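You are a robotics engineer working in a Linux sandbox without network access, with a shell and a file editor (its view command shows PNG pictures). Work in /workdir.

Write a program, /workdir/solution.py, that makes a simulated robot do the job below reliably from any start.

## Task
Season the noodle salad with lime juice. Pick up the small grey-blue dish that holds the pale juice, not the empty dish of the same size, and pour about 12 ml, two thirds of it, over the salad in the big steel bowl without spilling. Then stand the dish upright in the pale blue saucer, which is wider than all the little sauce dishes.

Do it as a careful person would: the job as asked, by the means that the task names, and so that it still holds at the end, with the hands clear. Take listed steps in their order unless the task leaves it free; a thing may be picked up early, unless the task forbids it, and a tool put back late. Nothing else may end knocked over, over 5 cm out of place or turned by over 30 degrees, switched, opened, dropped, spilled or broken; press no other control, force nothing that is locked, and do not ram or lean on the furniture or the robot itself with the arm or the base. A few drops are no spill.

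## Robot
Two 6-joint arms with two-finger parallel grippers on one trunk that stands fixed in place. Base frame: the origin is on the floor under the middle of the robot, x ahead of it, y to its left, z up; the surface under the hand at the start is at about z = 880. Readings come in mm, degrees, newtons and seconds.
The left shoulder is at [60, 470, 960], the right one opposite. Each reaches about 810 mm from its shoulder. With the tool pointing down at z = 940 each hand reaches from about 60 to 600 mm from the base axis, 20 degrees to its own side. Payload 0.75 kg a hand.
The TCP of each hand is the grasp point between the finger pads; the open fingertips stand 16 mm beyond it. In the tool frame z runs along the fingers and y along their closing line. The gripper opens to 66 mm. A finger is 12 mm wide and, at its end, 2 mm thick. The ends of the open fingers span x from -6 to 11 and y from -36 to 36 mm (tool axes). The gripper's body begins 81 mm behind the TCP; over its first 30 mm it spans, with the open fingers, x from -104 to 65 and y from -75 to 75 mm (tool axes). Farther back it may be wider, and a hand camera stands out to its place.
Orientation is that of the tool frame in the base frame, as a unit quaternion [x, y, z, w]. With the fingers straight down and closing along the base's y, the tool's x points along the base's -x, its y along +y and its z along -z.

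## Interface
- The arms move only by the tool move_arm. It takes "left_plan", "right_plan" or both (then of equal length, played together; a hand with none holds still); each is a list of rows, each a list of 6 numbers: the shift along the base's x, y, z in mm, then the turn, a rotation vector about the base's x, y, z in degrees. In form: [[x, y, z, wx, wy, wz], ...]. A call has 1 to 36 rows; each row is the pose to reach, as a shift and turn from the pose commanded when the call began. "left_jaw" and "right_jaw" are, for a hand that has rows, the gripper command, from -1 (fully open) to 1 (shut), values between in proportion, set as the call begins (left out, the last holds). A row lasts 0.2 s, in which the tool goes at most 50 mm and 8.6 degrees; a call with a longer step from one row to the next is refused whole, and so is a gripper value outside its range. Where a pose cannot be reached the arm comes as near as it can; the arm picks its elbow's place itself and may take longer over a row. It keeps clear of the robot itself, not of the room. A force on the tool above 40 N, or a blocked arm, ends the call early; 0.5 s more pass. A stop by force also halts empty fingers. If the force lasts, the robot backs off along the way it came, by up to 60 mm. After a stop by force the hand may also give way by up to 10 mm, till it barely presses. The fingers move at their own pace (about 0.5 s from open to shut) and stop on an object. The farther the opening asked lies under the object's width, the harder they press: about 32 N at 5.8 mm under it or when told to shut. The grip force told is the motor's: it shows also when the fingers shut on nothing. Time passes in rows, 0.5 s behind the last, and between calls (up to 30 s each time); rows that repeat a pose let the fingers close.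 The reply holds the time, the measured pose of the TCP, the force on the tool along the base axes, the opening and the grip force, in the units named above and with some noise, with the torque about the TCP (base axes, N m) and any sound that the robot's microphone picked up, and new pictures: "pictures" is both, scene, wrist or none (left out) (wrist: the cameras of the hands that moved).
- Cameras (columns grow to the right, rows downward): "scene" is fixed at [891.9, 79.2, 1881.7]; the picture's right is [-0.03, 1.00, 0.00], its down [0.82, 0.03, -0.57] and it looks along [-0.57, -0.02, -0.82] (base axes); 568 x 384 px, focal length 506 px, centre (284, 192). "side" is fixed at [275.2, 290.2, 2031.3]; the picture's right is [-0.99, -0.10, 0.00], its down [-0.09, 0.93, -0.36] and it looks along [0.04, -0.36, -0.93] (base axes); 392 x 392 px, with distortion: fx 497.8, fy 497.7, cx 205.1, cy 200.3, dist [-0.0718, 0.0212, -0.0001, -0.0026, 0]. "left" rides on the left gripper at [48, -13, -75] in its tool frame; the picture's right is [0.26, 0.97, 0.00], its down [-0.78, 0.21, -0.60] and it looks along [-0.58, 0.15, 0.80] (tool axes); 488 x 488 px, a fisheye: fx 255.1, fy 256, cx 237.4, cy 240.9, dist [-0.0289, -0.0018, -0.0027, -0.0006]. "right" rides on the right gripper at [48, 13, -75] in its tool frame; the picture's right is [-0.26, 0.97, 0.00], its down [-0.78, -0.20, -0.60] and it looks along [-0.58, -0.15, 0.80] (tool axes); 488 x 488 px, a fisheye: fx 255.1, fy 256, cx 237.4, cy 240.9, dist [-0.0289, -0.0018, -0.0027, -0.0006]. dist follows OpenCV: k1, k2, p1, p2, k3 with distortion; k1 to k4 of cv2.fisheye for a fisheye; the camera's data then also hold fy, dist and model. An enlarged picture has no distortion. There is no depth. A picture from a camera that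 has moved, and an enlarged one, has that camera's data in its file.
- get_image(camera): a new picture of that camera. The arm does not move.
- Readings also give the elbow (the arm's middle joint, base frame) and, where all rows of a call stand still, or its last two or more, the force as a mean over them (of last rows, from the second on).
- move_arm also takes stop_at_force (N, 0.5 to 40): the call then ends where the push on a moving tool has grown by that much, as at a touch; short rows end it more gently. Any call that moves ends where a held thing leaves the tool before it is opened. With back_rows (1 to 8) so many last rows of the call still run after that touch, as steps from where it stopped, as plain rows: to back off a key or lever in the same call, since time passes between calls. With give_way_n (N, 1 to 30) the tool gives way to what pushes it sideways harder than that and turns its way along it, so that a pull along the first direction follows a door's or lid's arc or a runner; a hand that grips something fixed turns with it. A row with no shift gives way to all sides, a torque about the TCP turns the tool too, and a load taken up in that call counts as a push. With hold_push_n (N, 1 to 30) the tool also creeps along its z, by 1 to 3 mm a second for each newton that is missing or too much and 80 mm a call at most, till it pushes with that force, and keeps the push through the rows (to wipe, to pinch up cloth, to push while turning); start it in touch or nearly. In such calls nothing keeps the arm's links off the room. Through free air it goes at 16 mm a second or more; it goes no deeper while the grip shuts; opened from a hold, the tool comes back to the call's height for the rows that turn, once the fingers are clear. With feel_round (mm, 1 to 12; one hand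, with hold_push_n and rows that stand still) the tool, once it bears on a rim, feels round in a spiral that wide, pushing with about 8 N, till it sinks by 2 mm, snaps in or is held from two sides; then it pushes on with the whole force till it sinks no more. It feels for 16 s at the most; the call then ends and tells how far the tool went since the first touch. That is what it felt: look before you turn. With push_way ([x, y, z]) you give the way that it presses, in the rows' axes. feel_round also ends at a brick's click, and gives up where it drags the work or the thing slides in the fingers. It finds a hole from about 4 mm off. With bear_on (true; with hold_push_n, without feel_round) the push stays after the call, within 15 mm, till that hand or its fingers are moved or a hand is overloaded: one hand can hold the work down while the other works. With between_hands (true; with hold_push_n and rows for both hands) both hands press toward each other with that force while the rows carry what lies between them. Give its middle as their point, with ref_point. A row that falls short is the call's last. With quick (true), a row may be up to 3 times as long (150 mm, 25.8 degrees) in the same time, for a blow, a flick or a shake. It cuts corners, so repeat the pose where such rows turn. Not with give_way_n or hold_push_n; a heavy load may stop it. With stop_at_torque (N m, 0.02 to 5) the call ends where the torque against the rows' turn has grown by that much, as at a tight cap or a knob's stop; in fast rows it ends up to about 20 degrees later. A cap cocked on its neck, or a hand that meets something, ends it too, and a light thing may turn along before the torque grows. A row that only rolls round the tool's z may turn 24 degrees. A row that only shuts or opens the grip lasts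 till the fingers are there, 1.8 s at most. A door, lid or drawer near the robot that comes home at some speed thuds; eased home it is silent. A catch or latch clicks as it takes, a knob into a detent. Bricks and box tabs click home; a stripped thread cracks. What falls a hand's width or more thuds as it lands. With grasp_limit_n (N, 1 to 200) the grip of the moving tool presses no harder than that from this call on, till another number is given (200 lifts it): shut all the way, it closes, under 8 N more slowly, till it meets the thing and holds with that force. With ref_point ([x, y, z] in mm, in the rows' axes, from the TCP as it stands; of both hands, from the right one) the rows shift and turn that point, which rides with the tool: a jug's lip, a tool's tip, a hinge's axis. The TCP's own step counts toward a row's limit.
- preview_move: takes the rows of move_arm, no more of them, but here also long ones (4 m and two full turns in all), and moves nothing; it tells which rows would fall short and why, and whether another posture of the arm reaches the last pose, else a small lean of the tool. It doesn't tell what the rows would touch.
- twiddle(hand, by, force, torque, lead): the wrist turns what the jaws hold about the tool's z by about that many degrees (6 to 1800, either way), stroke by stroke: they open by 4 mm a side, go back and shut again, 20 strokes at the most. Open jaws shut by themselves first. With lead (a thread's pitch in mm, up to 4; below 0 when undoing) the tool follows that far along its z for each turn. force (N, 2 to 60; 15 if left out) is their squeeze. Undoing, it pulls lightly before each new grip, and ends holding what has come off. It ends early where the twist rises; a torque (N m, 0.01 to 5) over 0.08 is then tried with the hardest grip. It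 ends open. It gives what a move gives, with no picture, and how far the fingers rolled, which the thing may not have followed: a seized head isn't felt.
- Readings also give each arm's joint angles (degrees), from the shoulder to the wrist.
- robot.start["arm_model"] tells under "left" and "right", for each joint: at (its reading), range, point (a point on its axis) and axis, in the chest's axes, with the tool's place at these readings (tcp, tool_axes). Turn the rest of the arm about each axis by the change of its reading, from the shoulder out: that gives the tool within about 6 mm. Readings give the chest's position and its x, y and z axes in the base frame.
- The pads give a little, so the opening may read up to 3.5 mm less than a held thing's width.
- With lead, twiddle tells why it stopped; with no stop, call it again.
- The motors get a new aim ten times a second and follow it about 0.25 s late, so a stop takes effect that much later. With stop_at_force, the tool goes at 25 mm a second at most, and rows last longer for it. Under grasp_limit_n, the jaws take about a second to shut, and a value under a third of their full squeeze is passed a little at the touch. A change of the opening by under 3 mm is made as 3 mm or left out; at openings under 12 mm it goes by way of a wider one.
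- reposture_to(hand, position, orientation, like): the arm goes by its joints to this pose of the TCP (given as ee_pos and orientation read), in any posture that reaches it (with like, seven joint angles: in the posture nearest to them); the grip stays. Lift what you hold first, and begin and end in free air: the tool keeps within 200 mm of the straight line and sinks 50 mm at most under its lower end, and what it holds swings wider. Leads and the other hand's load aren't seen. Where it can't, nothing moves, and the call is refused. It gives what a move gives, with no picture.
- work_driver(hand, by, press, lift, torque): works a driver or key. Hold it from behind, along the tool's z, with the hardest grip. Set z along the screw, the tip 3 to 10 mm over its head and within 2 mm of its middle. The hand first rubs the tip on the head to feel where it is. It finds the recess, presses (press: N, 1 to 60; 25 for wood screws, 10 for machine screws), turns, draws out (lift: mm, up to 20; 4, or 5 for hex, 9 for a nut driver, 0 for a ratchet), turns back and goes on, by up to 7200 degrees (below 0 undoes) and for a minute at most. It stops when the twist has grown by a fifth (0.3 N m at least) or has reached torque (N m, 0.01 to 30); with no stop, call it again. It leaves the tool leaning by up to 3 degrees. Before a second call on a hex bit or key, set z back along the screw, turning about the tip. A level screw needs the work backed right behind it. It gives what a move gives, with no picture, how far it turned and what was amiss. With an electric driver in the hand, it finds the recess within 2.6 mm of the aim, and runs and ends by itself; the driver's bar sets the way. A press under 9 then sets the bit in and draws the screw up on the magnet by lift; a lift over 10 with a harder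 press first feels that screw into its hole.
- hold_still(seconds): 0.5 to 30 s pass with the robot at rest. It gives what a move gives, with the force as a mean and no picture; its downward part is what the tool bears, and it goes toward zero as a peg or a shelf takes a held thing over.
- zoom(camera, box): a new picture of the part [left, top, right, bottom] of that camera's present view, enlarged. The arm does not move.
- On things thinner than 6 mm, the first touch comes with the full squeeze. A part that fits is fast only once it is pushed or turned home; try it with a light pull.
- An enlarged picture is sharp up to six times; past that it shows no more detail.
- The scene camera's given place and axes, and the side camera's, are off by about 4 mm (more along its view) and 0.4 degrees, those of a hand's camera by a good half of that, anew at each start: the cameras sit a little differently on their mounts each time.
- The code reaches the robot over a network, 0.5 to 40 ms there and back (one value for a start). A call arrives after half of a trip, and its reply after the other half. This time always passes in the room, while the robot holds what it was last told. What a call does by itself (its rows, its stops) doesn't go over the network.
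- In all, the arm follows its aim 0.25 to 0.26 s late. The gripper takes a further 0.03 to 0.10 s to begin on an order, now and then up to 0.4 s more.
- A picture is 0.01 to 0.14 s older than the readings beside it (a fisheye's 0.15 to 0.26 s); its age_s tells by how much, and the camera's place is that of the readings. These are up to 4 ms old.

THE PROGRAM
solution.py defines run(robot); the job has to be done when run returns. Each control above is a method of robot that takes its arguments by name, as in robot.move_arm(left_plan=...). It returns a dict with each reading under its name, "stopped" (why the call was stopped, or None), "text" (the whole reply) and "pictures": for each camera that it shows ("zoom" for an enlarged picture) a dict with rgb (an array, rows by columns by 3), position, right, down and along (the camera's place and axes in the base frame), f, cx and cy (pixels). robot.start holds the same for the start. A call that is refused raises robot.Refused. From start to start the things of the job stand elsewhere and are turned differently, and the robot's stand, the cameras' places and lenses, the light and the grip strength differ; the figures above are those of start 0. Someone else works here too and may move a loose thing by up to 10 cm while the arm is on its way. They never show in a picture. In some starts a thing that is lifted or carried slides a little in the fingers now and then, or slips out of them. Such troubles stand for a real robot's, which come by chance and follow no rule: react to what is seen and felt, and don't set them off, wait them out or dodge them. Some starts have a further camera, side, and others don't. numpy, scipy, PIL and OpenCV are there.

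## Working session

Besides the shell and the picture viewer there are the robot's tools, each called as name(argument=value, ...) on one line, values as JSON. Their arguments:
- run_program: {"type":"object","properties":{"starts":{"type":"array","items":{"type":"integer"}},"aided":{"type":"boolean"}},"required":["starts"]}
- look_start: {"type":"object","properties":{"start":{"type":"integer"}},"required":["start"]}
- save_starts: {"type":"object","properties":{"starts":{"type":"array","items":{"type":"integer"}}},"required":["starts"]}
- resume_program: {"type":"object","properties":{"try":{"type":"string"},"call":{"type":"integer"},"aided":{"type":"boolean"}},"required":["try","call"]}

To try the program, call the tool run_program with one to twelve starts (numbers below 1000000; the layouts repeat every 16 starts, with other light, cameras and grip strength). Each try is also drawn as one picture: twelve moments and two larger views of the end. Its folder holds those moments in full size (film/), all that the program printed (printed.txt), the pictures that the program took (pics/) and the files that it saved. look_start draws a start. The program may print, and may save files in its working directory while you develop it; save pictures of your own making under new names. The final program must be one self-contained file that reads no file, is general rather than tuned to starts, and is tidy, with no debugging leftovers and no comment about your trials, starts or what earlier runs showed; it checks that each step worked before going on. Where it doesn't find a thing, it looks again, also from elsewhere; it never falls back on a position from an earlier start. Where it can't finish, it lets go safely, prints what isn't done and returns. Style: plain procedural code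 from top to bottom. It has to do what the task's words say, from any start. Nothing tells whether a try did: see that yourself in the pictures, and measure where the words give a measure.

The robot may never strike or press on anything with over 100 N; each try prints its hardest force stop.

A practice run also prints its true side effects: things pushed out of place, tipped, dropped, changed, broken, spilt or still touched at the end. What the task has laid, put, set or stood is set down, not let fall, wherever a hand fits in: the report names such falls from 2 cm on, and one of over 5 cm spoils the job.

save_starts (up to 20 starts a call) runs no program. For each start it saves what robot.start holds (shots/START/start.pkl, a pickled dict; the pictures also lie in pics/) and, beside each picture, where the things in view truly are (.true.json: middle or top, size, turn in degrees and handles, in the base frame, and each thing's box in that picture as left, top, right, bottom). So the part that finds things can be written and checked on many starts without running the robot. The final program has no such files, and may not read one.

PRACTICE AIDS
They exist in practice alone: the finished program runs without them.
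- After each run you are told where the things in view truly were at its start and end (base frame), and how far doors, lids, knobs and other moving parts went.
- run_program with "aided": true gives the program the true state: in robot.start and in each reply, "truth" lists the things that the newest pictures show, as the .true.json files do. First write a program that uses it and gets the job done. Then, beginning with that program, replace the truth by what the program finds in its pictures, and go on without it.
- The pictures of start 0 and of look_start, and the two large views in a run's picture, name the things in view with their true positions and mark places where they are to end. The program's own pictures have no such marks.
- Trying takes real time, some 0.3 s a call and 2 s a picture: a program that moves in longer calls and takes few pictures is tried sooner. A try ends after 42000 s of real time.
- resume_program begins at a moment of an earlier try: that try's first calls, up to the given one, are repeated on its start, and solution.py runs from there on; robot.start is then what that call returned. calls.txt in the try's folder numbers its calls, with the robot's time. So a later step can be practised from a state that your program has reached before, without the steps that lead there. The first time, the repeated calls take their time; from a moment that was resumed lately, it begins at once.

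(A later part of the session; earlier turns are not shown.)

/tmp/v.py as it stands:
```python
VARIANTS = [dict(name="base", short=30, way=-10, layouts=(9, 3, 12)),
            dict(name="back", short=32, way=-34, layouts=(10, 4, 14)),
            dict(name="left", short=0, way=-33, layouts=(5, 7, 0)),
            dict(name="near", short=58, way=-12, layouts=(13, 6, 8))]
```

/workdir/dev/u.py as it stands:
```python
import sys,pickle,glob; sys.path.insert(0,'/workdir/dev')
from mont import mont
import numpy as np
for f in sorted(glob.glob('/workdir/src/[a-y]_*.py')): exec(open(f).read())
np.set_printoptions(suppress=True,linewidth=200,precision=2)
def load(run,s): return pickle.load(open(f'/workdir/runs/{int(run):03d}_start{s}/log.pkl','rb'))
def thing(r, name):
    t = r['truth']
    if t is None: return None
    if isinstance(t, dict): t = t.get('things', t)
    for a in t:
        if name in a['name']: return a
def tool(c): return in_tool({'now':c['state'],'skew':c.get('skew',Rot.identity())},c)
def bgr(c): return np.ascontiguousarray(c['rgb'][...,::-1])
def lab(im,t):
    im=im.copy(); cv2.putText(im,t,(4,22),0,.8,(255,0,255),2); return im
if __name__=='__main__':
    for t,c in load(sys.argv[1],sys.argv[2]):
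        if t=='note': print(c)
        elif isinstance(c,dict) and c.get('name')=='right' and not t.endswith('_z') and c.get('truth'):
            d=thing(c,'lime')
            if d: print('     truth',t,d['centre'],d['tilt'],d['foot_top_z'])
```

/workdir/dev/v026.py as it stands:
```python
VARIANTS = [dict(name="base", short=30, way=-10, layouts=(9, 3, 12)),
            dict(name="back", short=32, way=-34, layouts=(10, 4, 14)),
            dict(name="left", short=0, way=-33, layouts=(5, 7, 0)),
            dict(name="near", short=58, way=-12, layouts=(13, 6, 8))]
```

run_program(starts=[115,116,133,134,135,136,137,138,156,157,158,160], aided=true)

```text
start 115: the program ran to its end; ended at 129 s after 127 calls; force stops 0; side effects: none; picture: runs/026_start115/film.png
truly, at the start (base frame, mm): grey-blue dish of lime juice middle [419.0, -222.0, 893.0], turned 57.0 degrees; big steel salad bowl middle [360.0, 20.0, 929.0], turned -90.0 degrees; saucer top [555.0, -269.0, 884.0], turned -90.0 degrees; slice of tomato middle [307.0, -58.0, 926.0], turned -90.0 degrees; strip of chilli middle [285.0, -26.0, 918.0], turned -78.0 degrees; slice of tomato middle [313.0, -32.0, 914.0], turned -92.0 degrees; strip of chilli middle [369.0, -59.0, 909.0], turned -73.0 degrees; pinch of chopped herbs middle [328.0, -43.0, 903.0], turned -90.0 degrees; slice of tomato middle [335.0, -21.0, 917.0], turned -91.0 degrees; pinch of chopped herbs middle [366.0, -46.0, 903.0], turned -90.0 degrees; pinch of chopped herbs middle [304.0, -24.0, 903.0], turned -90.0 degrees; pinch of chopped herbs middle [345.0, -20.0, 903.0], turned -91.0 degrees; strip of chilli middle [370.0, -14.0, 913.0], turned -83.0 degrees; strip of chilli middle [391.0, -6.0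, 922.0], turned -90.0 degrees; slice of tomato middle [285.0, 24.0, 921.0], turned -80.0 degrees; pinch of chopped herbs middle [402.0, -38.0, 903.0], turned -90.0 degrees
truly, at the end (base frame, mm): grey-blue dish of lime juice middle [558.0, -268.0, 898.0], turned -16.0 degrees; big steel salad bowl middle [360.0, 20.0, 929.0], turned -90.0 degrees; saucer top [555.0, -269.0, 884.0], turned -90.0 degrees; slice of tomato middle [318.0, -52.0, 916.0], turned -82.0 degrees; crumb of minced pork middle [333.0, -51.0, 910.0], turned -76.0 degrees; crumb of minced pork middle [339.0, -59.0, 910.0], turned -64.0 degrees; slice of tomato middle [358.0, -35.0, 913.0], turned -78.0 degrees; slice of tomato middle [313.0, -21.0, 911.0], turned -87.0 degrees; crumb of minced pork middle [368.0, -59.0, 911.0], turned -152.0 degrees; strip of chilli middle [364.0, -53.0, 909.0], turned -79.0 degrees; crumb of minced pork middle [369.0, -50.0, 911.0], turned -13.0 degrees; pinch of chopped herbs middle [327.0, -42.0, 903.0], turned -92.0 degrees; pinch of chopped herbs middle [337.0, 0.0, 915.0], turned -122.0 degrees; strip of chilli middle [288.0, -22.0, 912.0], turned -66.0 degrees; pinch of chopped herbs middle [303.0, -23.0, 903.0], turned -92.0 degrees; pinch of chopped herbs middle [344.0, -18.0, 903.0], turned -89.0 degrees
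variant base
Poured about 56% of the juice over the salad.
The dish stands in the saucer.

start 116: the program ran to its end; ended at 133 s after 127 calls; force stops 0; side effects: none; picture: runs/026_start116/film.png
truly, at the start (base frame, mm): grey-blue dish of lime juice middle [351.0, -346.0, 893.0], turned 131.0 degrees; big steel salad bowl middle [360.0, 20.0, 929.0], turned -90.0 degrees; saucer top [555.0, -269.0, 884.0], turned -90.0 degrees; pale blue saucer middle [555.0, -269.0, 891.0], turned -90.0 degrees; slice of tomato middle [307.0, -58.0, 926.0], turned -90.0 degrees; slice of tomato middle [313.0, -32.0, 914.0], turned -92.0 degrees; pinch of chopped herbs middle [328.0, -43.0, 903.0], turned -90.0 degrees; pinch of chopped herbs middle [366.0, -46.0, 903.0], turned -90.0 degrees
truly, at the end (base frame, mm): grey-blue dish of lime juice middle [557.0, -269.0, 898.0], turned 60.0 degrees; big steel salad bowl middle [360.0, 20.0, 929.0], turned -90.0 degrees; saucer top [555.0, -269.0, 884.0], turned -90.0 degrees; slice of tomato middle [337.0, -52.0, 912.0], turned -63.0 degrees; crumb of minced pork middle [347.0, -43.0, 910.0], turned 170.0 degrees; slice of tomato middle [341.0, -16.0, 917.0], turned -110.0 degrees; crumb of minced pork middle [355.0, -43.0, 910.0], turned 117.0 degrees; slice of tomato middle [313.0, -22.0, 911.0], turned -84.0 degrees; crumb of minced pork middle [373.0, -47.0, 911.0], turned -45.0 degrees; strip of chilli middle [372.0, -52.0, 910.0], turned -56.0 degrees; crumb of minced pork middle [376.0, -59.0, 911.0], turned -95.0 degrees; pinch of chopped herbs middle [330.0, -44.0, 903.0], turned -90.0 degrees; strip of chilli middle [288.0, -20.0, 911.0], turned -58.0 degrees; pinch of chopped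 herbs middle [368.0, -46.0, 903.0], turned -89.0 degrees; pinch of chopped herbs middle [306.0, -24.0, 903.0], turned -89.0 degrees; pinch of chopped herbs middle [347.0, -20.0, 903.0], turned -89.0 degrees
variant back
Poured about 61% of the juice over the salad.
The dish stands in the saucer.

start 133: the program ran to its end; ended at 132 s after 123 calls; force stops 0; side effects: none; picture: runs/026_start133/film.png
truly, at the start (base frame, mm): grey-blue dish of lime juice middle [335.0, -281.0, 893.0], turned -12.0 degrees; big steel salad bowl middle [360.0, 20.0, 929.0], turned -90.0 degrees; saucer top [555.0, -269.0, 884.0], turned -90.0 degrees; slice of tomato middle [307.0, -58.0, 926.0], turned -90.0 degrees; crumb of minced pork middle [372.0, -62.0, 914.0], turned -87.0 degrees; crumb of minced pork middle [361.0, -57.0, 911.0], turned -86.0 degrees; strip of chilli middle [369.0, -59.0, 909.0], turned -73.0 degrees; crumb of minced pork middle [352.0, -54.0, 910.0], turned -90.0 degrees; slice of tomato middle [313.0, -32.0, 914.0], turned -92.0 degrees; pinch of chopped herbs middle [328.0, -43.0, 903.0], turned -90.0 degrees; strip of chilli middle [285.0, -26.0, 918.0], turned -78.0 degrees; crumb of minced pork middle [382.0, -43.0, 911.0], turned -90.0 degrees; pinch of chopped herbs middle [366.0, -46.0, 903.0], turned -90.0 degrees; slice of tomato middle [335.0, -21.0, 917.0], turned -91.0 degrees; pale blue saucer middle [555.0, -269.0, 891.0], turned -90.0 degrees; pinch of chopped herbs middle [304.0, -24.0, 903.0], turned -90.0 degrees
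truly, at the end (base frame, mm): grey-blue dish of lime juice middle [552.0, -270.0, 898.0], turned -83.0 degrees; big steel salad bowl middle [360.0, 20.0, 929.0], turned -90.0 degrees; saucer top [553.0, -270.0, 884.0], turned -91.0 degrees; slice of tomato middle [308.0, -58.0, 926.0], turned -87.0 degrees; slice of tomato middle [314.0, -32.0, 913.0], turned -96.0 degrees; slice of tomato middle [336.0, -21.0, 917.0], turned -94.0 degrees; crumb of minced pork middle [351.0, -54.0, 910.0], turned -84.0 degrees; crumb of minced pork middle [372.0, -62.0, 914.0], turned -78.0 degrees; crumb of minced pork middle [361.0, -56.0, 910.0], turned -89.0 degrees; strip of chilli middle [286.0, -28.0, 917.0], turned -74.0 degrees; strip of chilli middle [370.0, -60.0, 910.0], turned -73.0 degrees; pinch of chopped herbs middle [328.0, -44.0, 903.0], turned -90.0 degrees; crumb of minced pork middle [383.0, -42.0, 911.0], turned -86.0 degrees; pinch of chopped herbs middle [367.0, -47.0, 903.0], turned -91.0 degrees; pinch of chopped herbs middle [303.0, -27.0, 904.0], turned -90.0 degrees; pinch of chopped herbs middle [347.0, -21.0, 903.0], turned -91.0 degrees
truly, parts that move: top drawer slides from 0 (shut) to 475 (open) mm: 0 at the start, 0 to 0 on the way, 0 at the end
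variant left
Poured about 58% of the juice over the salad.
The dish stands in the saucer.

start 134: the program ran to its end; ended at 128 s after 127 calls; force stops 0; side effects: none; picture: runs/026_start134/film.png
truly, at the start (base frame, mm): grey-blue dish of lime juice middle [321.0, -335.0, 893.0], turned -172.0 degrees; big steel salad bowl middle [360.0, 20.0, 929.0], turned -90.0 degrees; saucer top [555.0, -269.0, 884.0], turned -90.0 degrees; slice of tomato middle [307.0, -58.0, 926.0], turned -90.0 degrees; crumb of minced pork middle [372.0, -62.0, 914.0], turned -87.0 degrees; crumb of minced pork middle [361.0, -57.0, 911.0], turned -86.0 degrees; strip of chilli middle [369.0, -59.0, 909.0], turned -73.0 degrees; crumb of minced pork middle [352.0, -54.0, 910.0], turned -90.0 degrees; slice of tomato middle [313.0, -32.0, 914.0], turned -92.0 degrees; strip of chilli middle [285.0, -26.0, 918.0], turned -78.0 degrees; pinch of chopped herbs middle [328.0, -43.0, 903.0], turned -90.0 degrees; crumb of minced pork middle [382.0, -43.0, 911.0], turned -90.0 degrees; pinch of chopped herbs middle [366.0, -46.0, 903.0], turned -90.0 degrees; slice of tomato middle [335.0, -21.0, 917.0], turned -91.0 degrees; pinch of chopped herbs middle [304.0, -24.0, 903.0], turned -90.0 degrees; pinch of chopped herbs middle [402.0, -38.0, 903.0], turned -90.0 degrees
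truly, at the end (base frame, mm): grey-blue dish of lime juice middle [552.0, -271.0, 898.0], turned 131.0 degrees; big steel salad bowl middle [360.0, 20.0, 929.0], turned -90.0 degrees; saucer top [553.0, -271.0, 884.0], turned -91.0 degrees; slice of tomato middle [320.0, -47.0, 913.0], turned -79.0 degrees; crumb of minced pork middle [361.0, -56.0, 911.0], turned -160.0 degrees; crumb of minced pork middle [368.0, -52.0, 911.0], turned -85.0 degrees; slice of tomato middle [359.0, -30.0, 911.0], turned -68.0 degrees; strip of chilli middle [371.0, -55.0, 910.0], turned -62.0 degrees; crumb of minced pork middle [378.0, -61.0, 911.0], turned -87.0 degrees; crumb of minced pork middle [378.0, -49.0, 911.0], turned 156.0 degrees; pinch of chopped herbs middle [328.0, -44.0, 903.0], turned -90.0 degrees; slice of tomato middle [314.0, -15.0, 911.0], turned -94.0 degrees; pinch of chopped herbs middle [368.0, -46.0, 903.0], turned -89.0 degrees; strip of chilli middle [291.0, -22.0, 909.0], turned -36.0 degrees; pinch of chopped herbs middle [345.0, -19.0, 903.0], turned -90.0 degrees; pinch of chopped herbs middle [303.0, -23.0, 903.0], turned -92.0 degrees
variant near
Poured about 67% of the juice over the salad.
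The dish stands in the saucer.

start 135: the program ran to its end; ended at 185 s after 175 calls; force stops 0; side effects: none; picture: runs/026_start135/film.png
truly, at the start (base frame, mm): grey-blue dish of lime juice middle [300.0, -156.0, 893.0], turned 78.0 degrees; big steel salad bowl middle [360.0, 70.0, 929.0], turned -90.0 degrees; saucer top [555.0, -219.0, 884.0], turned -90.0 degrees; slice of tomato middle [307.0, -8.0, 926.0], turned -90.0 degrees; crumb of minced pork middle [372.0, -12.0, 914.0], turned -87.0 degrees; crumb of minced pork middle [361.0, -7.0, 911.0], turned -86.0 degrees; crumb of minced pork middle [352.0, -4.0, 910.0], turned -90.0 degrees; strip of chilli middle [369.0, -9.0, 909.0], turned -73.0 degrees; slice of tomato middle [313.0, 18.0, 914.0], turned -92.0 degrees; strip of chilli middle [285.0, 24.0, 918.0], turned -78.0 degrees; pinch of chopped herbs middle [328.0, 7.0, 903.0], turned -90.0 degrees; pinch of chopped herbs middle [366.0, 4.0, 903.0], turned -90.0 degrees; crumb of minced pork middle [382.0, 7.0, 911.0], turned -90.0 degrees; slice of tomato middle [335.0, 29.0, 917.0], turned -91.0 degrees; pinch of chopped herbs middle [304.0, 26.0, 903.0], turned -90.0 degrees; crumb of minced pork middle [289.0, 47.0, 910.0], turned -89.0 degrees
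truly, at the end (base frame, mm): grey-blue dish of lime juice middle [555.0, -221.0, 898.0], turned 31.0 degrees; big steel salad bowl middle [360.0, 70.0, 929.0], turned -90.0 degrees; saucer top [554.0, -220.0, 884.0], turned -90.0 degrees; slice of tomato middle [309.0, -6.0, 923.0], turned -85.0 degrees; slice of tomato middle [334.0, 31.0, 917.0], turned -91.0 degrees; slice of tomato middle [315.0, 20.0, 912.0], turned -96.0 degrees; crumb of minced pork middle [352.0, -4.0, 910.0], turned -84.0 degrees; crumb of minced pork middle [362.0, -5.0, 910.0], turned -89.0 degrees; crumb of minced pork middle [372.0, -12.0, 914.0], turned -85.0 degrees; strip of chilli middle [370.0, -9.0, 909.0], turned -72.0 degrees; pinch of chopped herbs middle [329.0, 7.0, 903.0], turned -89.0 degrees; strip of chilli middle [288.0, 28.0, 912.0], turned -63.0 degrees; crumb of minced pork middle [383.0, 8.0, 911.0], turned -87.0 degrees; pinch of chopped herbs middle [368.0, 4.0, 903.0], turned -90.0 degrees; pinch of chopped herbs middle [347.0, 30.0, 903.0], turned -95.0 degrees; pinch of chopped herbs middle [304.0, 25.0, 903.0], turned -88.0 degrees
truly, parts that move: top drawer slides from 0 (shut) to 475 (open) mm: 0 at the start, 0 to 0 on the way, 0 at the end
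variant left
Poured about 58% of the juice over the salad.
The dish stands in the saucer.

start 136: the program ran to its end; ended at 122 s after 123 calls; force stops 0; side effects: none; picture: runs/026_start136/film.png
truly, at the start (base frame, mm): grey-blue dish of lime juice middle [394.0, -148.0, 893.0], turned 19.0 degrees; big steel salad bowl middle [360.0, 70.0, 929.0], turned -90.0 degrees; saucer top [555.0, -219.0, 884.0], turned -90.0 degrees; slice of tomato middle [307.0, -8.0, 926.0], turned -90.0 degrees; crumb of minced pork middle [372.0, -12.0, 914.0], turned -87.0 degrees; strip of chilli middle [369.0, -9.0, 909.0], turned -73.0 degrees; slice of tomato middle [313.0, 18.0, 914.0], turned -92.0 degrees; strip of chilli middle [285.0, 24.0, 918.0], turned -78.0 degrees; pinch of chopped herbs middle [328.0, 7.0, 903.0], turned -90.0 degrees; pinch of chopped herbs middle [366.0, 4.0, 903.0], turned -90.0 degrees; slice of tomato middle [335.0, 29.0, 917.0], turned -91.0 degrees; pinch of chopped herbs middle [304.0, 26.0, 903.0], turned -90.0 degrees; pinch of chopped herbs middle [345.0, 30.0, 903.0], turned -91.0 degrees; strip of chilli middle [370.0, 36.0, 913.0], turned -83.0 degrees; pinch of chopped herbs middle [402.0, 12.0, 903.0], turned -90.0 degrees; crumb of minced pork middle [289.0, 47.0, 910.0], turned -89.0 degrees
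truly, at the end (base frame, mm): grey-blue dish of lime juice middle [552.0, -218.0, 898.0], turned -43.0 degrees; big steel salad bowl middle [360.0, 70.0, 929.0], turned -90.0 degrees; saucer top [553.0, -220.0, 884.0], turned -90.0 degrees; slice of tomato middle [312.0, -3.0, 918.0], turned -82.0 degrees; crumb of minced pork middle [337.0, -2.0, 910.0], turned -92.0 degrees; slice of tomato middle [335.0, 37.0, 917.0], turned -116.0 degrees; strip of chilli middle [366.0, 0.0, 911.0], turned 96.0 degrees; slice of tomato middle [315.0, 26.0, 911.0], turned -98.0 degrees; crumb of minced pork middle [373.0, -7.0, 912.0], turned -92.0 degrees; crumb of minced pork middle [381.0, -9.0, 913.0], turned -116.0 degrees; pinch of chopped herbs middle [328.0, 7.0, 903.0], turned -91.0 degrees; strip of chilli middle [291.0, 26.0, 912.0], turned -48.0 degrees; pinch of chopped herbs middle [368.0, 2.0, 903.0], turned -87.0 degrees; pinch of chopped herbs middle [346.0, 30.0, 903.0], turned -88.0 degrees; pinch of chopped herbs middle [304.0, 27.0, 903.0], turned -89.0 degrees; pinch of chopped herbs middle [385.0, 31.0, 907.0], turned -87.0 degrees
truly, parts that move: top drawer slides from 0 (shut) to 475 (open) mm: 0 at the start, 0 to 0 on the way, 0 at the end
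variant near
Poured about 64% of the juice over the salad.
The dish stands in the saucer.

start 137: the program ran to its end; ended at 123 s after 119 calls; force stops 0; side effects: none; picture: runs/026_start137/film.png
truly, at the start (base frame, mm): grey-blue dish of lime juice middle [422.0, -161.0, 893.0], turned 101.0 degrees; big steel salad bowl middle [360.0, 120.0, 929.0], turned -90.0 degrees; saucer top [555.0, -169.0, 884.0], turned -90.0 degrees; slice of tomato middle [307.0, 42.0, 926.0], turned -90.0 degrees; strip of chilli middle [285.0, 74.0, 918.0], turned -78.0 degrees; crumb of minced pork middle [372.0, 38.0, 914.0], turned -87.0 degrees; crumb of minced pork middle [361.0, 43.0, 911.0], turned -86.0 degrees; slice of tomato middle [313.0, 68.0, 914.0], turned -92.0 degrees; crumb of minced pork middle [352.0, 46.0, 910.0], turned -90.0 degrees; strip of chilli middle [369.0, 41.0, 909.0], turned -73.0 degrees; pinch of chopped herbs middle [328.0, 57.0, 903.0], turned -90.0 degrees; slice of tomato middle [335.0, 79.0, 917.0], turned -91.0 degrees; pinch of chopped herbs middle [366.0, 54.0, 903.0], turned -90.0 degrees; pinch of chopped herbs middle [304.0, 76.0, 903.0], turned -90.0 degrees; pinch of chopped herbs middle [345.0, 80.0, 903.0], turned -91.0 degrees; strip of chilli middle [370.0, 86.0, 913.0], turned -83.0 degrees
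truly, at the end (base frame, mm): grey-blue dish of lime juice middle [553.0, -169.0, 898.0], turned 37.0 degrees; big steel salad bowl middle [360.0, 120.0, 929.0], turned -90.0 degrees; saucer top [554.0, -171.0, 884.0], turned -90.0 degrees; slice of tomato middle [314.0, 48.0, 916.0], turned -82.0 degrees; crumb of minced pork middle [356.0, 45.0, 910.0], turned -152.0 degrees; slice of tomato middle [312.0, 86.0, 918.0], turned -82.0 degrees; crumb of minced pork middle [364.0, 48.0, 911.0], turned -17.0 degrees; crumb of minced pork middle [358.0, 54.0, 910.0], turned -83.0 degrees; crumb of minced pork middle [372.0, 40.0, 912.0], turned -111.0 degrees; strip of chilli middle [369.0, 44.0, 911.0], turned -68.0 degrees; slice of tomato middle [312.0, 79.0, 911.0], turned -93.0 degrees; pinch of chopped herbs middle [351.0, 81.0, 911.0], turned -126.0 degrees; pinch of chopped herbs middle [331.0, 59.0, 903.0], turned -91.0 degrees; strip of chilli middle [289.0, 77.0, 912.0], turned -61.0 degrees; pinch of chopped herbs middle [368.0, 54.0, 903.0], turned -89.0 degrees; strip of chilli middle [349.0, 94.0, 908.0], turned -144.0 degrees
variant base
Poured about 67% of the juice over the salad.
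The dish stands in the saucer.

start 138: the program ran to its end; ended at 116 s after 111 calls; force stops 0; side effects: none; picture: runs/026_start138/film.png
truly, at the start (base frame, mm): grey-blue dish of lime juice middle [286.0, -82.0, 893.0], turned 154.0 degrees; big steel salad bowl middle [360.0, 120.0, 929.0], turned -90.0 degrees; saucer top [555.0, -169.0, 884.0], turned -90.0 degrees; slice of tomato middle [307.0, 42.0, 926.0], turned -90.0 degrees; crumb of minced pork middle [372.0, 38.0, 914.0], turned -87.0 degrees; crumb of minced pork middle [361.0, 43.0, 911.0], turned -86.0 degrees; strip of chilli middle [369.0, 41.0, 909.0], turned -73.0 degrees; crumb of minced pork middle [352.0, 46.0, 910.0], turned -90.0 degrees; slice of tomato middle [357.0, 192.0, 915.0], turned -88.0 degrees; slice of tomato middle [350.0, 184.0, 919.0], turned -88.0 degrees; slice of tomato middle [313.0, 68.0, 914.0], turned -92.0 degrees; strip of chilli middle [285.0, 74.0, 918.0], turned -78.0 degrees; pinch of chopped herbs middle [328.0, 57.0, 903.0], turned -90.0 degrees; strip of chilli middle [391.0, 188.0, 917.0], turned -85.0 degrees; crumb of minced pork middle [382.0, 57.0, 911.0], turned -90.0 degrees; pinch of chopped herbs middle [366.0, 54.0, 903.0], turned -90.0 degrees
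truly, at the end (base frame, mm): grey-blue dish of lime juice middle [554.0, -169.0, 898.0], turned 118.0 degrees; big steel salad bowl middle [360.0, 120.0, 929.0], turned -90.0 degrees; saucer top [555.0, -170.0, 884.0], turned -90.0 degrees; slice of tomato middle [314.0, 45.0, 918.0], turned -77.0 degrees; slice of tomato middle [326.0, 85.0, 918.0], turned -80.0 degrees; slice of tomato middle [317.0, 74.0, 911.0], turned -92.0 degrees; crumb of minced pork middle [354.0, 45.0, 910.0], turned -81.0 degrees; pinch of chopped herbs middle [352.0, 77.0, 911.0], turned -123.0 degrees; crumb of minced pork middle [362.0, 45.0, 910.0], turned -93.0 degrees; crumb of minced pork middle [374.0, 39.0, 913.0], turned -84.0 degrees; pinch of chopped herbs middle [330.0, 57.0, 903.0], turned -91.0 degrees; strip of chilli middle [290.0, 75.0, 912.0], turned -65.0 degrees; strip of chilli middle [370.0, 42.0, 909.0], turned -71.0 degrees; pinch of chopped herbs middle [305.0, 74.0, 903.0], turned -88.0 degrees; crumb of minced pork middle [294.0, 94.0, 910.0], turned -165.0 degrees; slice of tomato middle [321.0, 106.0, 910.0], turned -99.0 degrees
truly, parts that move: top drawer slides from 0 (shut) to 475 (open) mm: 0 at the start, 0 to 0 on the way, 0 at the end
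variant back
Poured about 58% of the juice over the salad.
The dish stands in the saucer.

start 156: the program ran to its end; ended at 176 s after 163 calls; force stops 0; side effects: none; picture: runs/026_start156/film.png
truly, at the start (base frame, mm): grey-blue dish of lime juice middle [464.0, -142.0, 893.0], turned 178.0 degrees; big steel salad bowl middle [410.0, 70.0, 929.0], turned -90.0 degrees; saucer top [605.0, -219.0, 884.0], turned -90.0 degrees; slice of tomato middle [357.0, -8.0, 926.0], turned -90.0 degrees; strip of chilli middle [335.0, 24.0, 918.0], turned -78.0 degrees; slice of tomato middle [363.0, 18.0, 914.0], turned -92.0 degrees; crumb of minced pork middle [411.0, -7.0, 911.0], turned -86.0 degrees; crumb of minced pork middle [422.0, -12.0, 914.0], turned -87.0 degrees; strip of chilli middle [419.0, -9.0, 909.0], turned -73.0 degrees; pinch of chopped herbs middle [378.0, 7.0, 903.0], turned -90.0 degrees; slice of tomato middle [385.0, 29.0, 917.0], turned -91.0 degrees; pinch of chopped herbs middle [354.0, 26.0, 903.0], turned -90.0 degrees; pinch of chopped herbs middle [416.0, 4.0, 903.0], turned -90.0 degrees; pinch of chopped herbs middle [395.0, 30.0, 903.0], turned -91.0 degrees; slice of tomato middle [335.0, 74.0, 921.0], turned -80.0 degrees; strip of chilli middle [420.0, 36.0, 913.0], turned -83.0 degrees
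truly, at the end (base frame, mm): grey-blue dish of lime juice middle [602.0, -221.0, 898.0], turned 105.0 degrees; big steel salad bowl middle [410.0, 70.0, 929.0], turned -90.0 degrees; saucer top [602.0, -221.0, 884.0], turned -90.0 degrees; slice of tomato middle [362.0, -5.0, 920.0], turned -81.0 degrees; slice of tomato middle [405.0, -2.0, 921.0], turned -126.0 degrees; crumb of minced pork middle [417.0, -15.0, 914.0], turned 69.0 degrees; crumb of minced pork middle [404.0, -4.0, 910.0], turned -102.0 degrees; slice of tomato middle [367.0, 22.0, 911.0], turned -95.0 degrees; pinch of chopped herbs middle [425.0, 12.0, 915.0], turned -9.0 degrees; strip of chilli middle [415.0, -8.0, 909.0], turned -77.0 degrees; pinch of chopped herbs middle [380.0, 6.0, 902.0], turned -89.0 degrees; pinch of chopped herbs middle [392.0, 38.0, 910.0], turned -88.0 degrees; strip of chilli middle [341.0, 25.0, 912.0], turned -64.0 degrees; pinch of chopped herbs middle [417.0, 4.0, 902.0], turned -89.0 degrees; crumb of minced pork middle [347.0, 41.0, 912.0], turned -37.0 degrees; crumb of minced pork middle [442.0, -2.0, 911.0], turned -77.0 degrees
variant base
Poured about 65% of the juice over the salad.
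The dish stands in the saucer.

start 157: the program ran to its end; ended at 127 s after 121 calls; force stops 0; side effects: none; picture: runs/026_start157/film.png
truly, at the start (base frame, mm): grey-blue dish of lime juice middle [432.0, -116.0, 893.0], turned 44.0 degrees; big steel salad bowl middle [360.0, 120.0, 929.0], turned -90.0 degrees; saucer top [555.0, -169.0, 884.0], turned -90.0 degrees; slice of tomato middle [307.0, 42.0, 926.0], turned -90.0 degrees; strip of chilli middle [285.0, 74.0, 918.0], turned -78.0 degrees; slice of tomato middle [313.0, 68.0, 914.0], turned -92.0 degrees; strip of chilli middle [369.0, 41.0, 909.0], turned -73.0 degrees; pinch of chopped herbs middle [328.0, 57.0, 903.0], turned -90.0 degrees; slice of tomato middle [335.0, 79.0, 917.0], turned -91.0 degrees; pinch of chopped herbs middle [366.0, 54.0, 903.0], turned -90.0 degrees; pinch of chopped herbs middle [304.0, 76.0, 903.0], turned -90.0 degrees; pinch of chopped herbs middle [345.0, 80.0, 903.0], turned -91.0 degrees; strip of chilli middle [370.0, 86.0, 913.0], turned -83.0 degrees; slice of tomato middle [285.0, 124.0, 921.0], turned -80.0 degrees; pinch of chopped herbs middle [283.0, 110.0, 917.0], turned -88.0 degrees; pinch of chopped herbs middle [402.0, 62.0, 903.0], turned -90.0 degrees
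truly, at the end (base frame, mm): grey-blue dish of lime juice middle [556.0, -168.0, 898.0], turned -39.0 degrees; big steel salad bowl middle [360.0, 120.0, 929.0], turned -90.0 degrees; saucer top [555.0, -169.0, 884.0], turned -90.0 degrees; slice of tomato middle [314.0, 47.0, 917.0], turned -80.0 degrees; crumb of minced pork middle [361.0, 35.0, 913.0], turned -177.0 degrees; crumb of minced pork middle [341.0, 47.0, 910.0], turned -2.0 degrees; slice of tomato middle [335.0, 85.0, 918.0], turned -91.0 degrees; pinch of chopped herbs middle [358.0, 68.0, 914.0], turned -120.0 degrees; strip of chilli middle [362.0, 42.0, 911.0], turned -82.0 degrees; slice of tomato middle [315.0, 76.0, 911.0], turned -94.0 degrees; pinch of chopped herbs middle [328.0, 58.0, 903.0], turned -92.0 degrees; crumb of minced pork middle [349.0, 48.0, 901.0], turned 90.0 degrees; pinch of chopped herbs middle [370.0, 51.0, 904.0], turned -91.0 degrees; strip of chilli middle [289.0, 77.0, 912.0], turned -68.0 degrees; pinch of chopped herbs middle [305.0, 77.0, 903.0], turned -91.0 degrees; crumb of minced pork middle [407.0, 46.0, 916.0], turned -167.0 degrees
variant near
Poured about 59% of the juice over the salad.
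The dish stands in the saucer.

start 158: the program ran to its end; ended at 133 s after 124 calls; force stops 0; side effects: none; picture: runs/026_start158/film.png
truly, at the start (base frame, mm): grey-blue dish of lime juice middle [405.0, -246.0, 893.0], turned -94.0 degrees; big steel salad bowl middle [410.0, 70.0, 929.0], turned -90.0 degrees; saucer top [605.0, -219.0, 884.0], turned -90.0 degrees; slice of tomato middle [357.0, -8.0, 926.0], turned -90.0 degrees; crumb of minced pork middle [422.0, -12.0, 914.0], turned -87.0 degrees; strip of chilli middle [419.0, -9.0, 909.0], turned -73.0 degrees; slice of tomato middle [407.0, 142.0, 915.0], turned -88.0 degrees; slice of tomato middle [400.0, 134.0, 919.0], turned -88.0 degrees; slice of tomato middle [363.0, 18.0, 914.0], turned -92.0 degrees; strip of chilli middle [335.0, 24.0, 918.0], turned -78.0 degrees; pinch of chopped herbs middle [378.0, 7.0, 903.0], turned -90.0 degrees; pinch of chopped herbs middle [364.0, 127.0, 910.0], turned -89.0 degrees; strip of chilli middle [441.0, 138.0, 917.0], turned -85.0 degrees; pinch of chopped herbs middle [416.0, 4.0, 903.0], turned -90.0 degrees; strip of chilli middle [397.0, 119.0, 916.0], turned -74.0 degrees; slice of tomato middle [385.0, 29.0, 917.0], turned -91.0 degrees
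truly, at the end (base frame, mm): grey-blue dish of lime juice middle [604.0, -220.0, 898.0], turned -158.0 degrees; big steel salad bowl middle [410.0, 70.0, 929.0], turned -90.0 degrees; saucer top [602.0, -222.0, 884.0], turned -91.0 degrees; slice of tomato middle [363.0, -5.0, 920.0], turned -79.0 degrees; slice of tomato middle [367.0, 22.0, 911.0], turned -92.0 degrees; crumb of minced pork middle [411.0, -11.0, 911.0], turned 42.0 degrees; pinch of chopped herbs middle [409.0, 26.0, 913.0], turned -25.0 degrees; crumb of minced pork middle [414.0, -1.0, 911.0], turned 151.0 degrees; crumb of minced pork middle [418.0, -13.0, 911.0], turned 45.0 degrees; strip of chilli middle [423.0, -5.0, 909.0], turned -5.0 degrees; pinch of chopped herbs middle [380.0, 7.0, 903.0], turned -92.0 degrees; strip of chilli middle [339.0, 26.0, 912.0], turned -66.0 degrees; pinch of chopped herbs middle [418.0, 4.0, 903.0], turned -90.0 degrees; pinch of chopped herbs middle [355.0, 25.0, 903.0], turned -88.0 degrees; strip of chilli middle [400.0, 40.0, 906.0], turned 4.0 degrees; crumb of minced pork middle [342.0, 47.0, 910.0], turned -82.0 degrees
truly, parts that move: top drawer slides from 0 (shut) to 475 (open) mm: 0 at the start, 0 to 0 on the way, 0 at the end
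variant back
Poured about 57% of the juice over the salad.
The dish stands in the saucer.

start 160: the program ran to its end; ended at 185 s after 173 calls; force stops 0; side effects: none; picture: runs/026_start160/film.png
truly, at the start (base frame, mm): grey-blue dish of lime juice middle [340.0, -212.0, 893.0], turned 140.0 degrees; big steel salad bowl middle [360.0, 20.0, 929.0], turned -90.0 degrees; saucer top [555.0, -269.0, 884.0], turned -90.0 degrees; slice of tomato middle [307.0, -58.0, 926.0], turned -90.0 degrees; crumb of minced pork middle [372.0, -62.0, 914.0], turned -87.0 degrees; crumb of minced pork middle [361.0, -57.0, 911.0], turned -86.0 degrees; crumb of minced pork middle [352.0, -54.0, 910.0], turned -90.0 degrees; strip of chilli middle [285.0, -26.0, 918.0], turned -78.0 degrees; slice of tomato middle [313.0, -32.0, 914.0], turned -92.0 degrees; strip of chilli middle [369.0, -59.0, 909.0], turned -73.0 degrees; pinch of chopped herbs middle [328.0, -43.0, 903.0], turned -90.0 degrees; slice of tomato middle [335.0, -21.0, 917.0], turned -91.0 degrees; pinch of chopped herbs middle [366.0, -46.0, 903.0], turned -90.0 degrees; crumb of minced pork middle [382.0, -43.0, 911.0], turned -90.0 degrees; pinch of chopped herbs middle [304.0, -24.0, 903.0], turned -90.0 degrees; pinch of chopped herbs middle [345.0, -20.0, 903.0], turned -91.0 degrees
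truly, at the end (base frame, mm): grey-blue dish of lime juice middle [557.0, -268.0, 898.0], turned 79.0 degrees; big steel salad bowl middle [360.0, 20.0, 929.0], turned -90.0 degrees; saucer top [555.0, -269.0, 884.0], turned -90.0 degrees; slice of tomato middle [309.0, -57.0, 924.0], turned -87.0 degrees; slice of tomato middle [337.0, -23.0, 917.0], turned -97.0 degrees; slice of tomato middle [314.0, -31.0, 913.0], turned -96.0 degrees; crumb of minced pork middle [352.0, -54.0, 910.0], turned -84.0 degrees; crumb of minced pork middle [371.0, -62.0, 914.0], turned -80.0 degrees; crumb of minced pork middle [361.0, -55.0, 910.0], turned -90.0 degrees; strip of chilli middle [369.0, -59.0, 910.0], turned -72.0 degrees; slice of tomato middle [328.0, 4.0, 917.0], turned -98.0 degrees; pinch of chopped herbs middle [329.0, -44.0, 903.0], turned -89.0 degrees; strip of chilli middle [289.0, -25.0, 913.0], turned -65.0 degrees; crumb of minced pork middle [382.0, -42.0, 911.0], turned -91.0 degrees; pinch of chopped herbs middle [368.0, -46.0, 903.0], turned -91.0 degrees; strip of chilli middle [372.0, -20.0, 909.0], turned -79.0 degrees
truly, parts that move: top drawer slides from 0 (shut) to 475 (open) mm: 0 at the start, 0 to 0 on the way, 0 at the end
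variant left
Poured about 64% of the juice over the salad.
The dish stands in the saucer.
```

```bash
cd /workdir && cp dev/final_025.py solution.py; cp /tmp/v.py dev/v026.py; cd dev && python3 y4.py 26
```

```text
back 116 n42 sum  264 >25:2 >50:0 34t(-53,-78) 28c(10,-34) 18c(31,-26) 15p(1,-77) 19:0 26:0 30:86 31:86 33:86 0:85 61%
back 138 n26 sum  135 >25:0 >50:0 16c(31,-26) 14t(-45,-1) 11h(-15,-40) 11t(-53,-78) 20:0 26:44 30:76 0:88 58%
back 158 n35 sum  267 >25:2 >50:1 59t(-25,-41) 30p(22,-63) 22c(10,-34) 18h(-15,-40) 20:0 26:0 30:0 33:108 0:112 57%
base 115 n42 sum  345 >25:3 >50:0 41t(1,16) 28c(31,-26) 27t(-25,-41) 22p(1,-77) 18:0 25:0 30:3 33:63 33:63 0:66 56%
base 137 n31 sum  243 >25:0 >50:0 24t(-25,-41) 23c(10,-34) 22c(31,-26) 20p(22,-63) 18:0 25:0 30:88 32:97 0:97 67%
base 156 n35 sum  270 >25:2 >50:0 37t(-25,-41) 37h(-15,-40) 23h(-36,-20) 18c(31,-26) 18:0 25:0 30:121 32:124 0:132 65%
left 133 n43 sum  127 >25:0 >50:0 10t(-5,45) 9c(19,20) 9t(-3,72) 6c(-13,49) 19:0 27:0 31:0 34:0 0:4 58%
left 135 n39 sum  114 >25:0 >50:0 20t(-45,-1) 9c(19,20) 8c(-75,-46) 6t(-75,4) 19:0 27:0 31:35 34:36 0:36 0:38 12:38 19:41 26:41 29:41 33:41 35:42 37:49 0:49 58%
left 160 n40 sum  202 >25:0 >50:0 21t(-45,-1) 19c(-4,38) 17c(31,-26) 15t(-31,27) 19:0 26:0 30:0 34:86 0:86 0:86 12:95 20:95 28:95 30:96 32:97 35:97 37:94 0:94 64%
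near 134 n43 sum  263 >25:2 >50:0 40c(10,-34) 26t(-25,-41) 23c(31,-26) 21t(-53,-78) 18:0 25:0 30:88 32:88 33:88 0:91 67%
near 136 n40 sum  216 >25:1 >50:0 43c(10,-34) 21c(31,-26) 16p(22,-63) 15p(-8,-74) 19:0 26:0 30:0 33:65 0:68 64%
near 157 n32 sum  229 >25:1 >50:0 28p(22,-63) 21h(-15,-40) 16c(31,-26) 16p(1,-77) 18:0 25:0 30:0 33:0 0:71 59%
```

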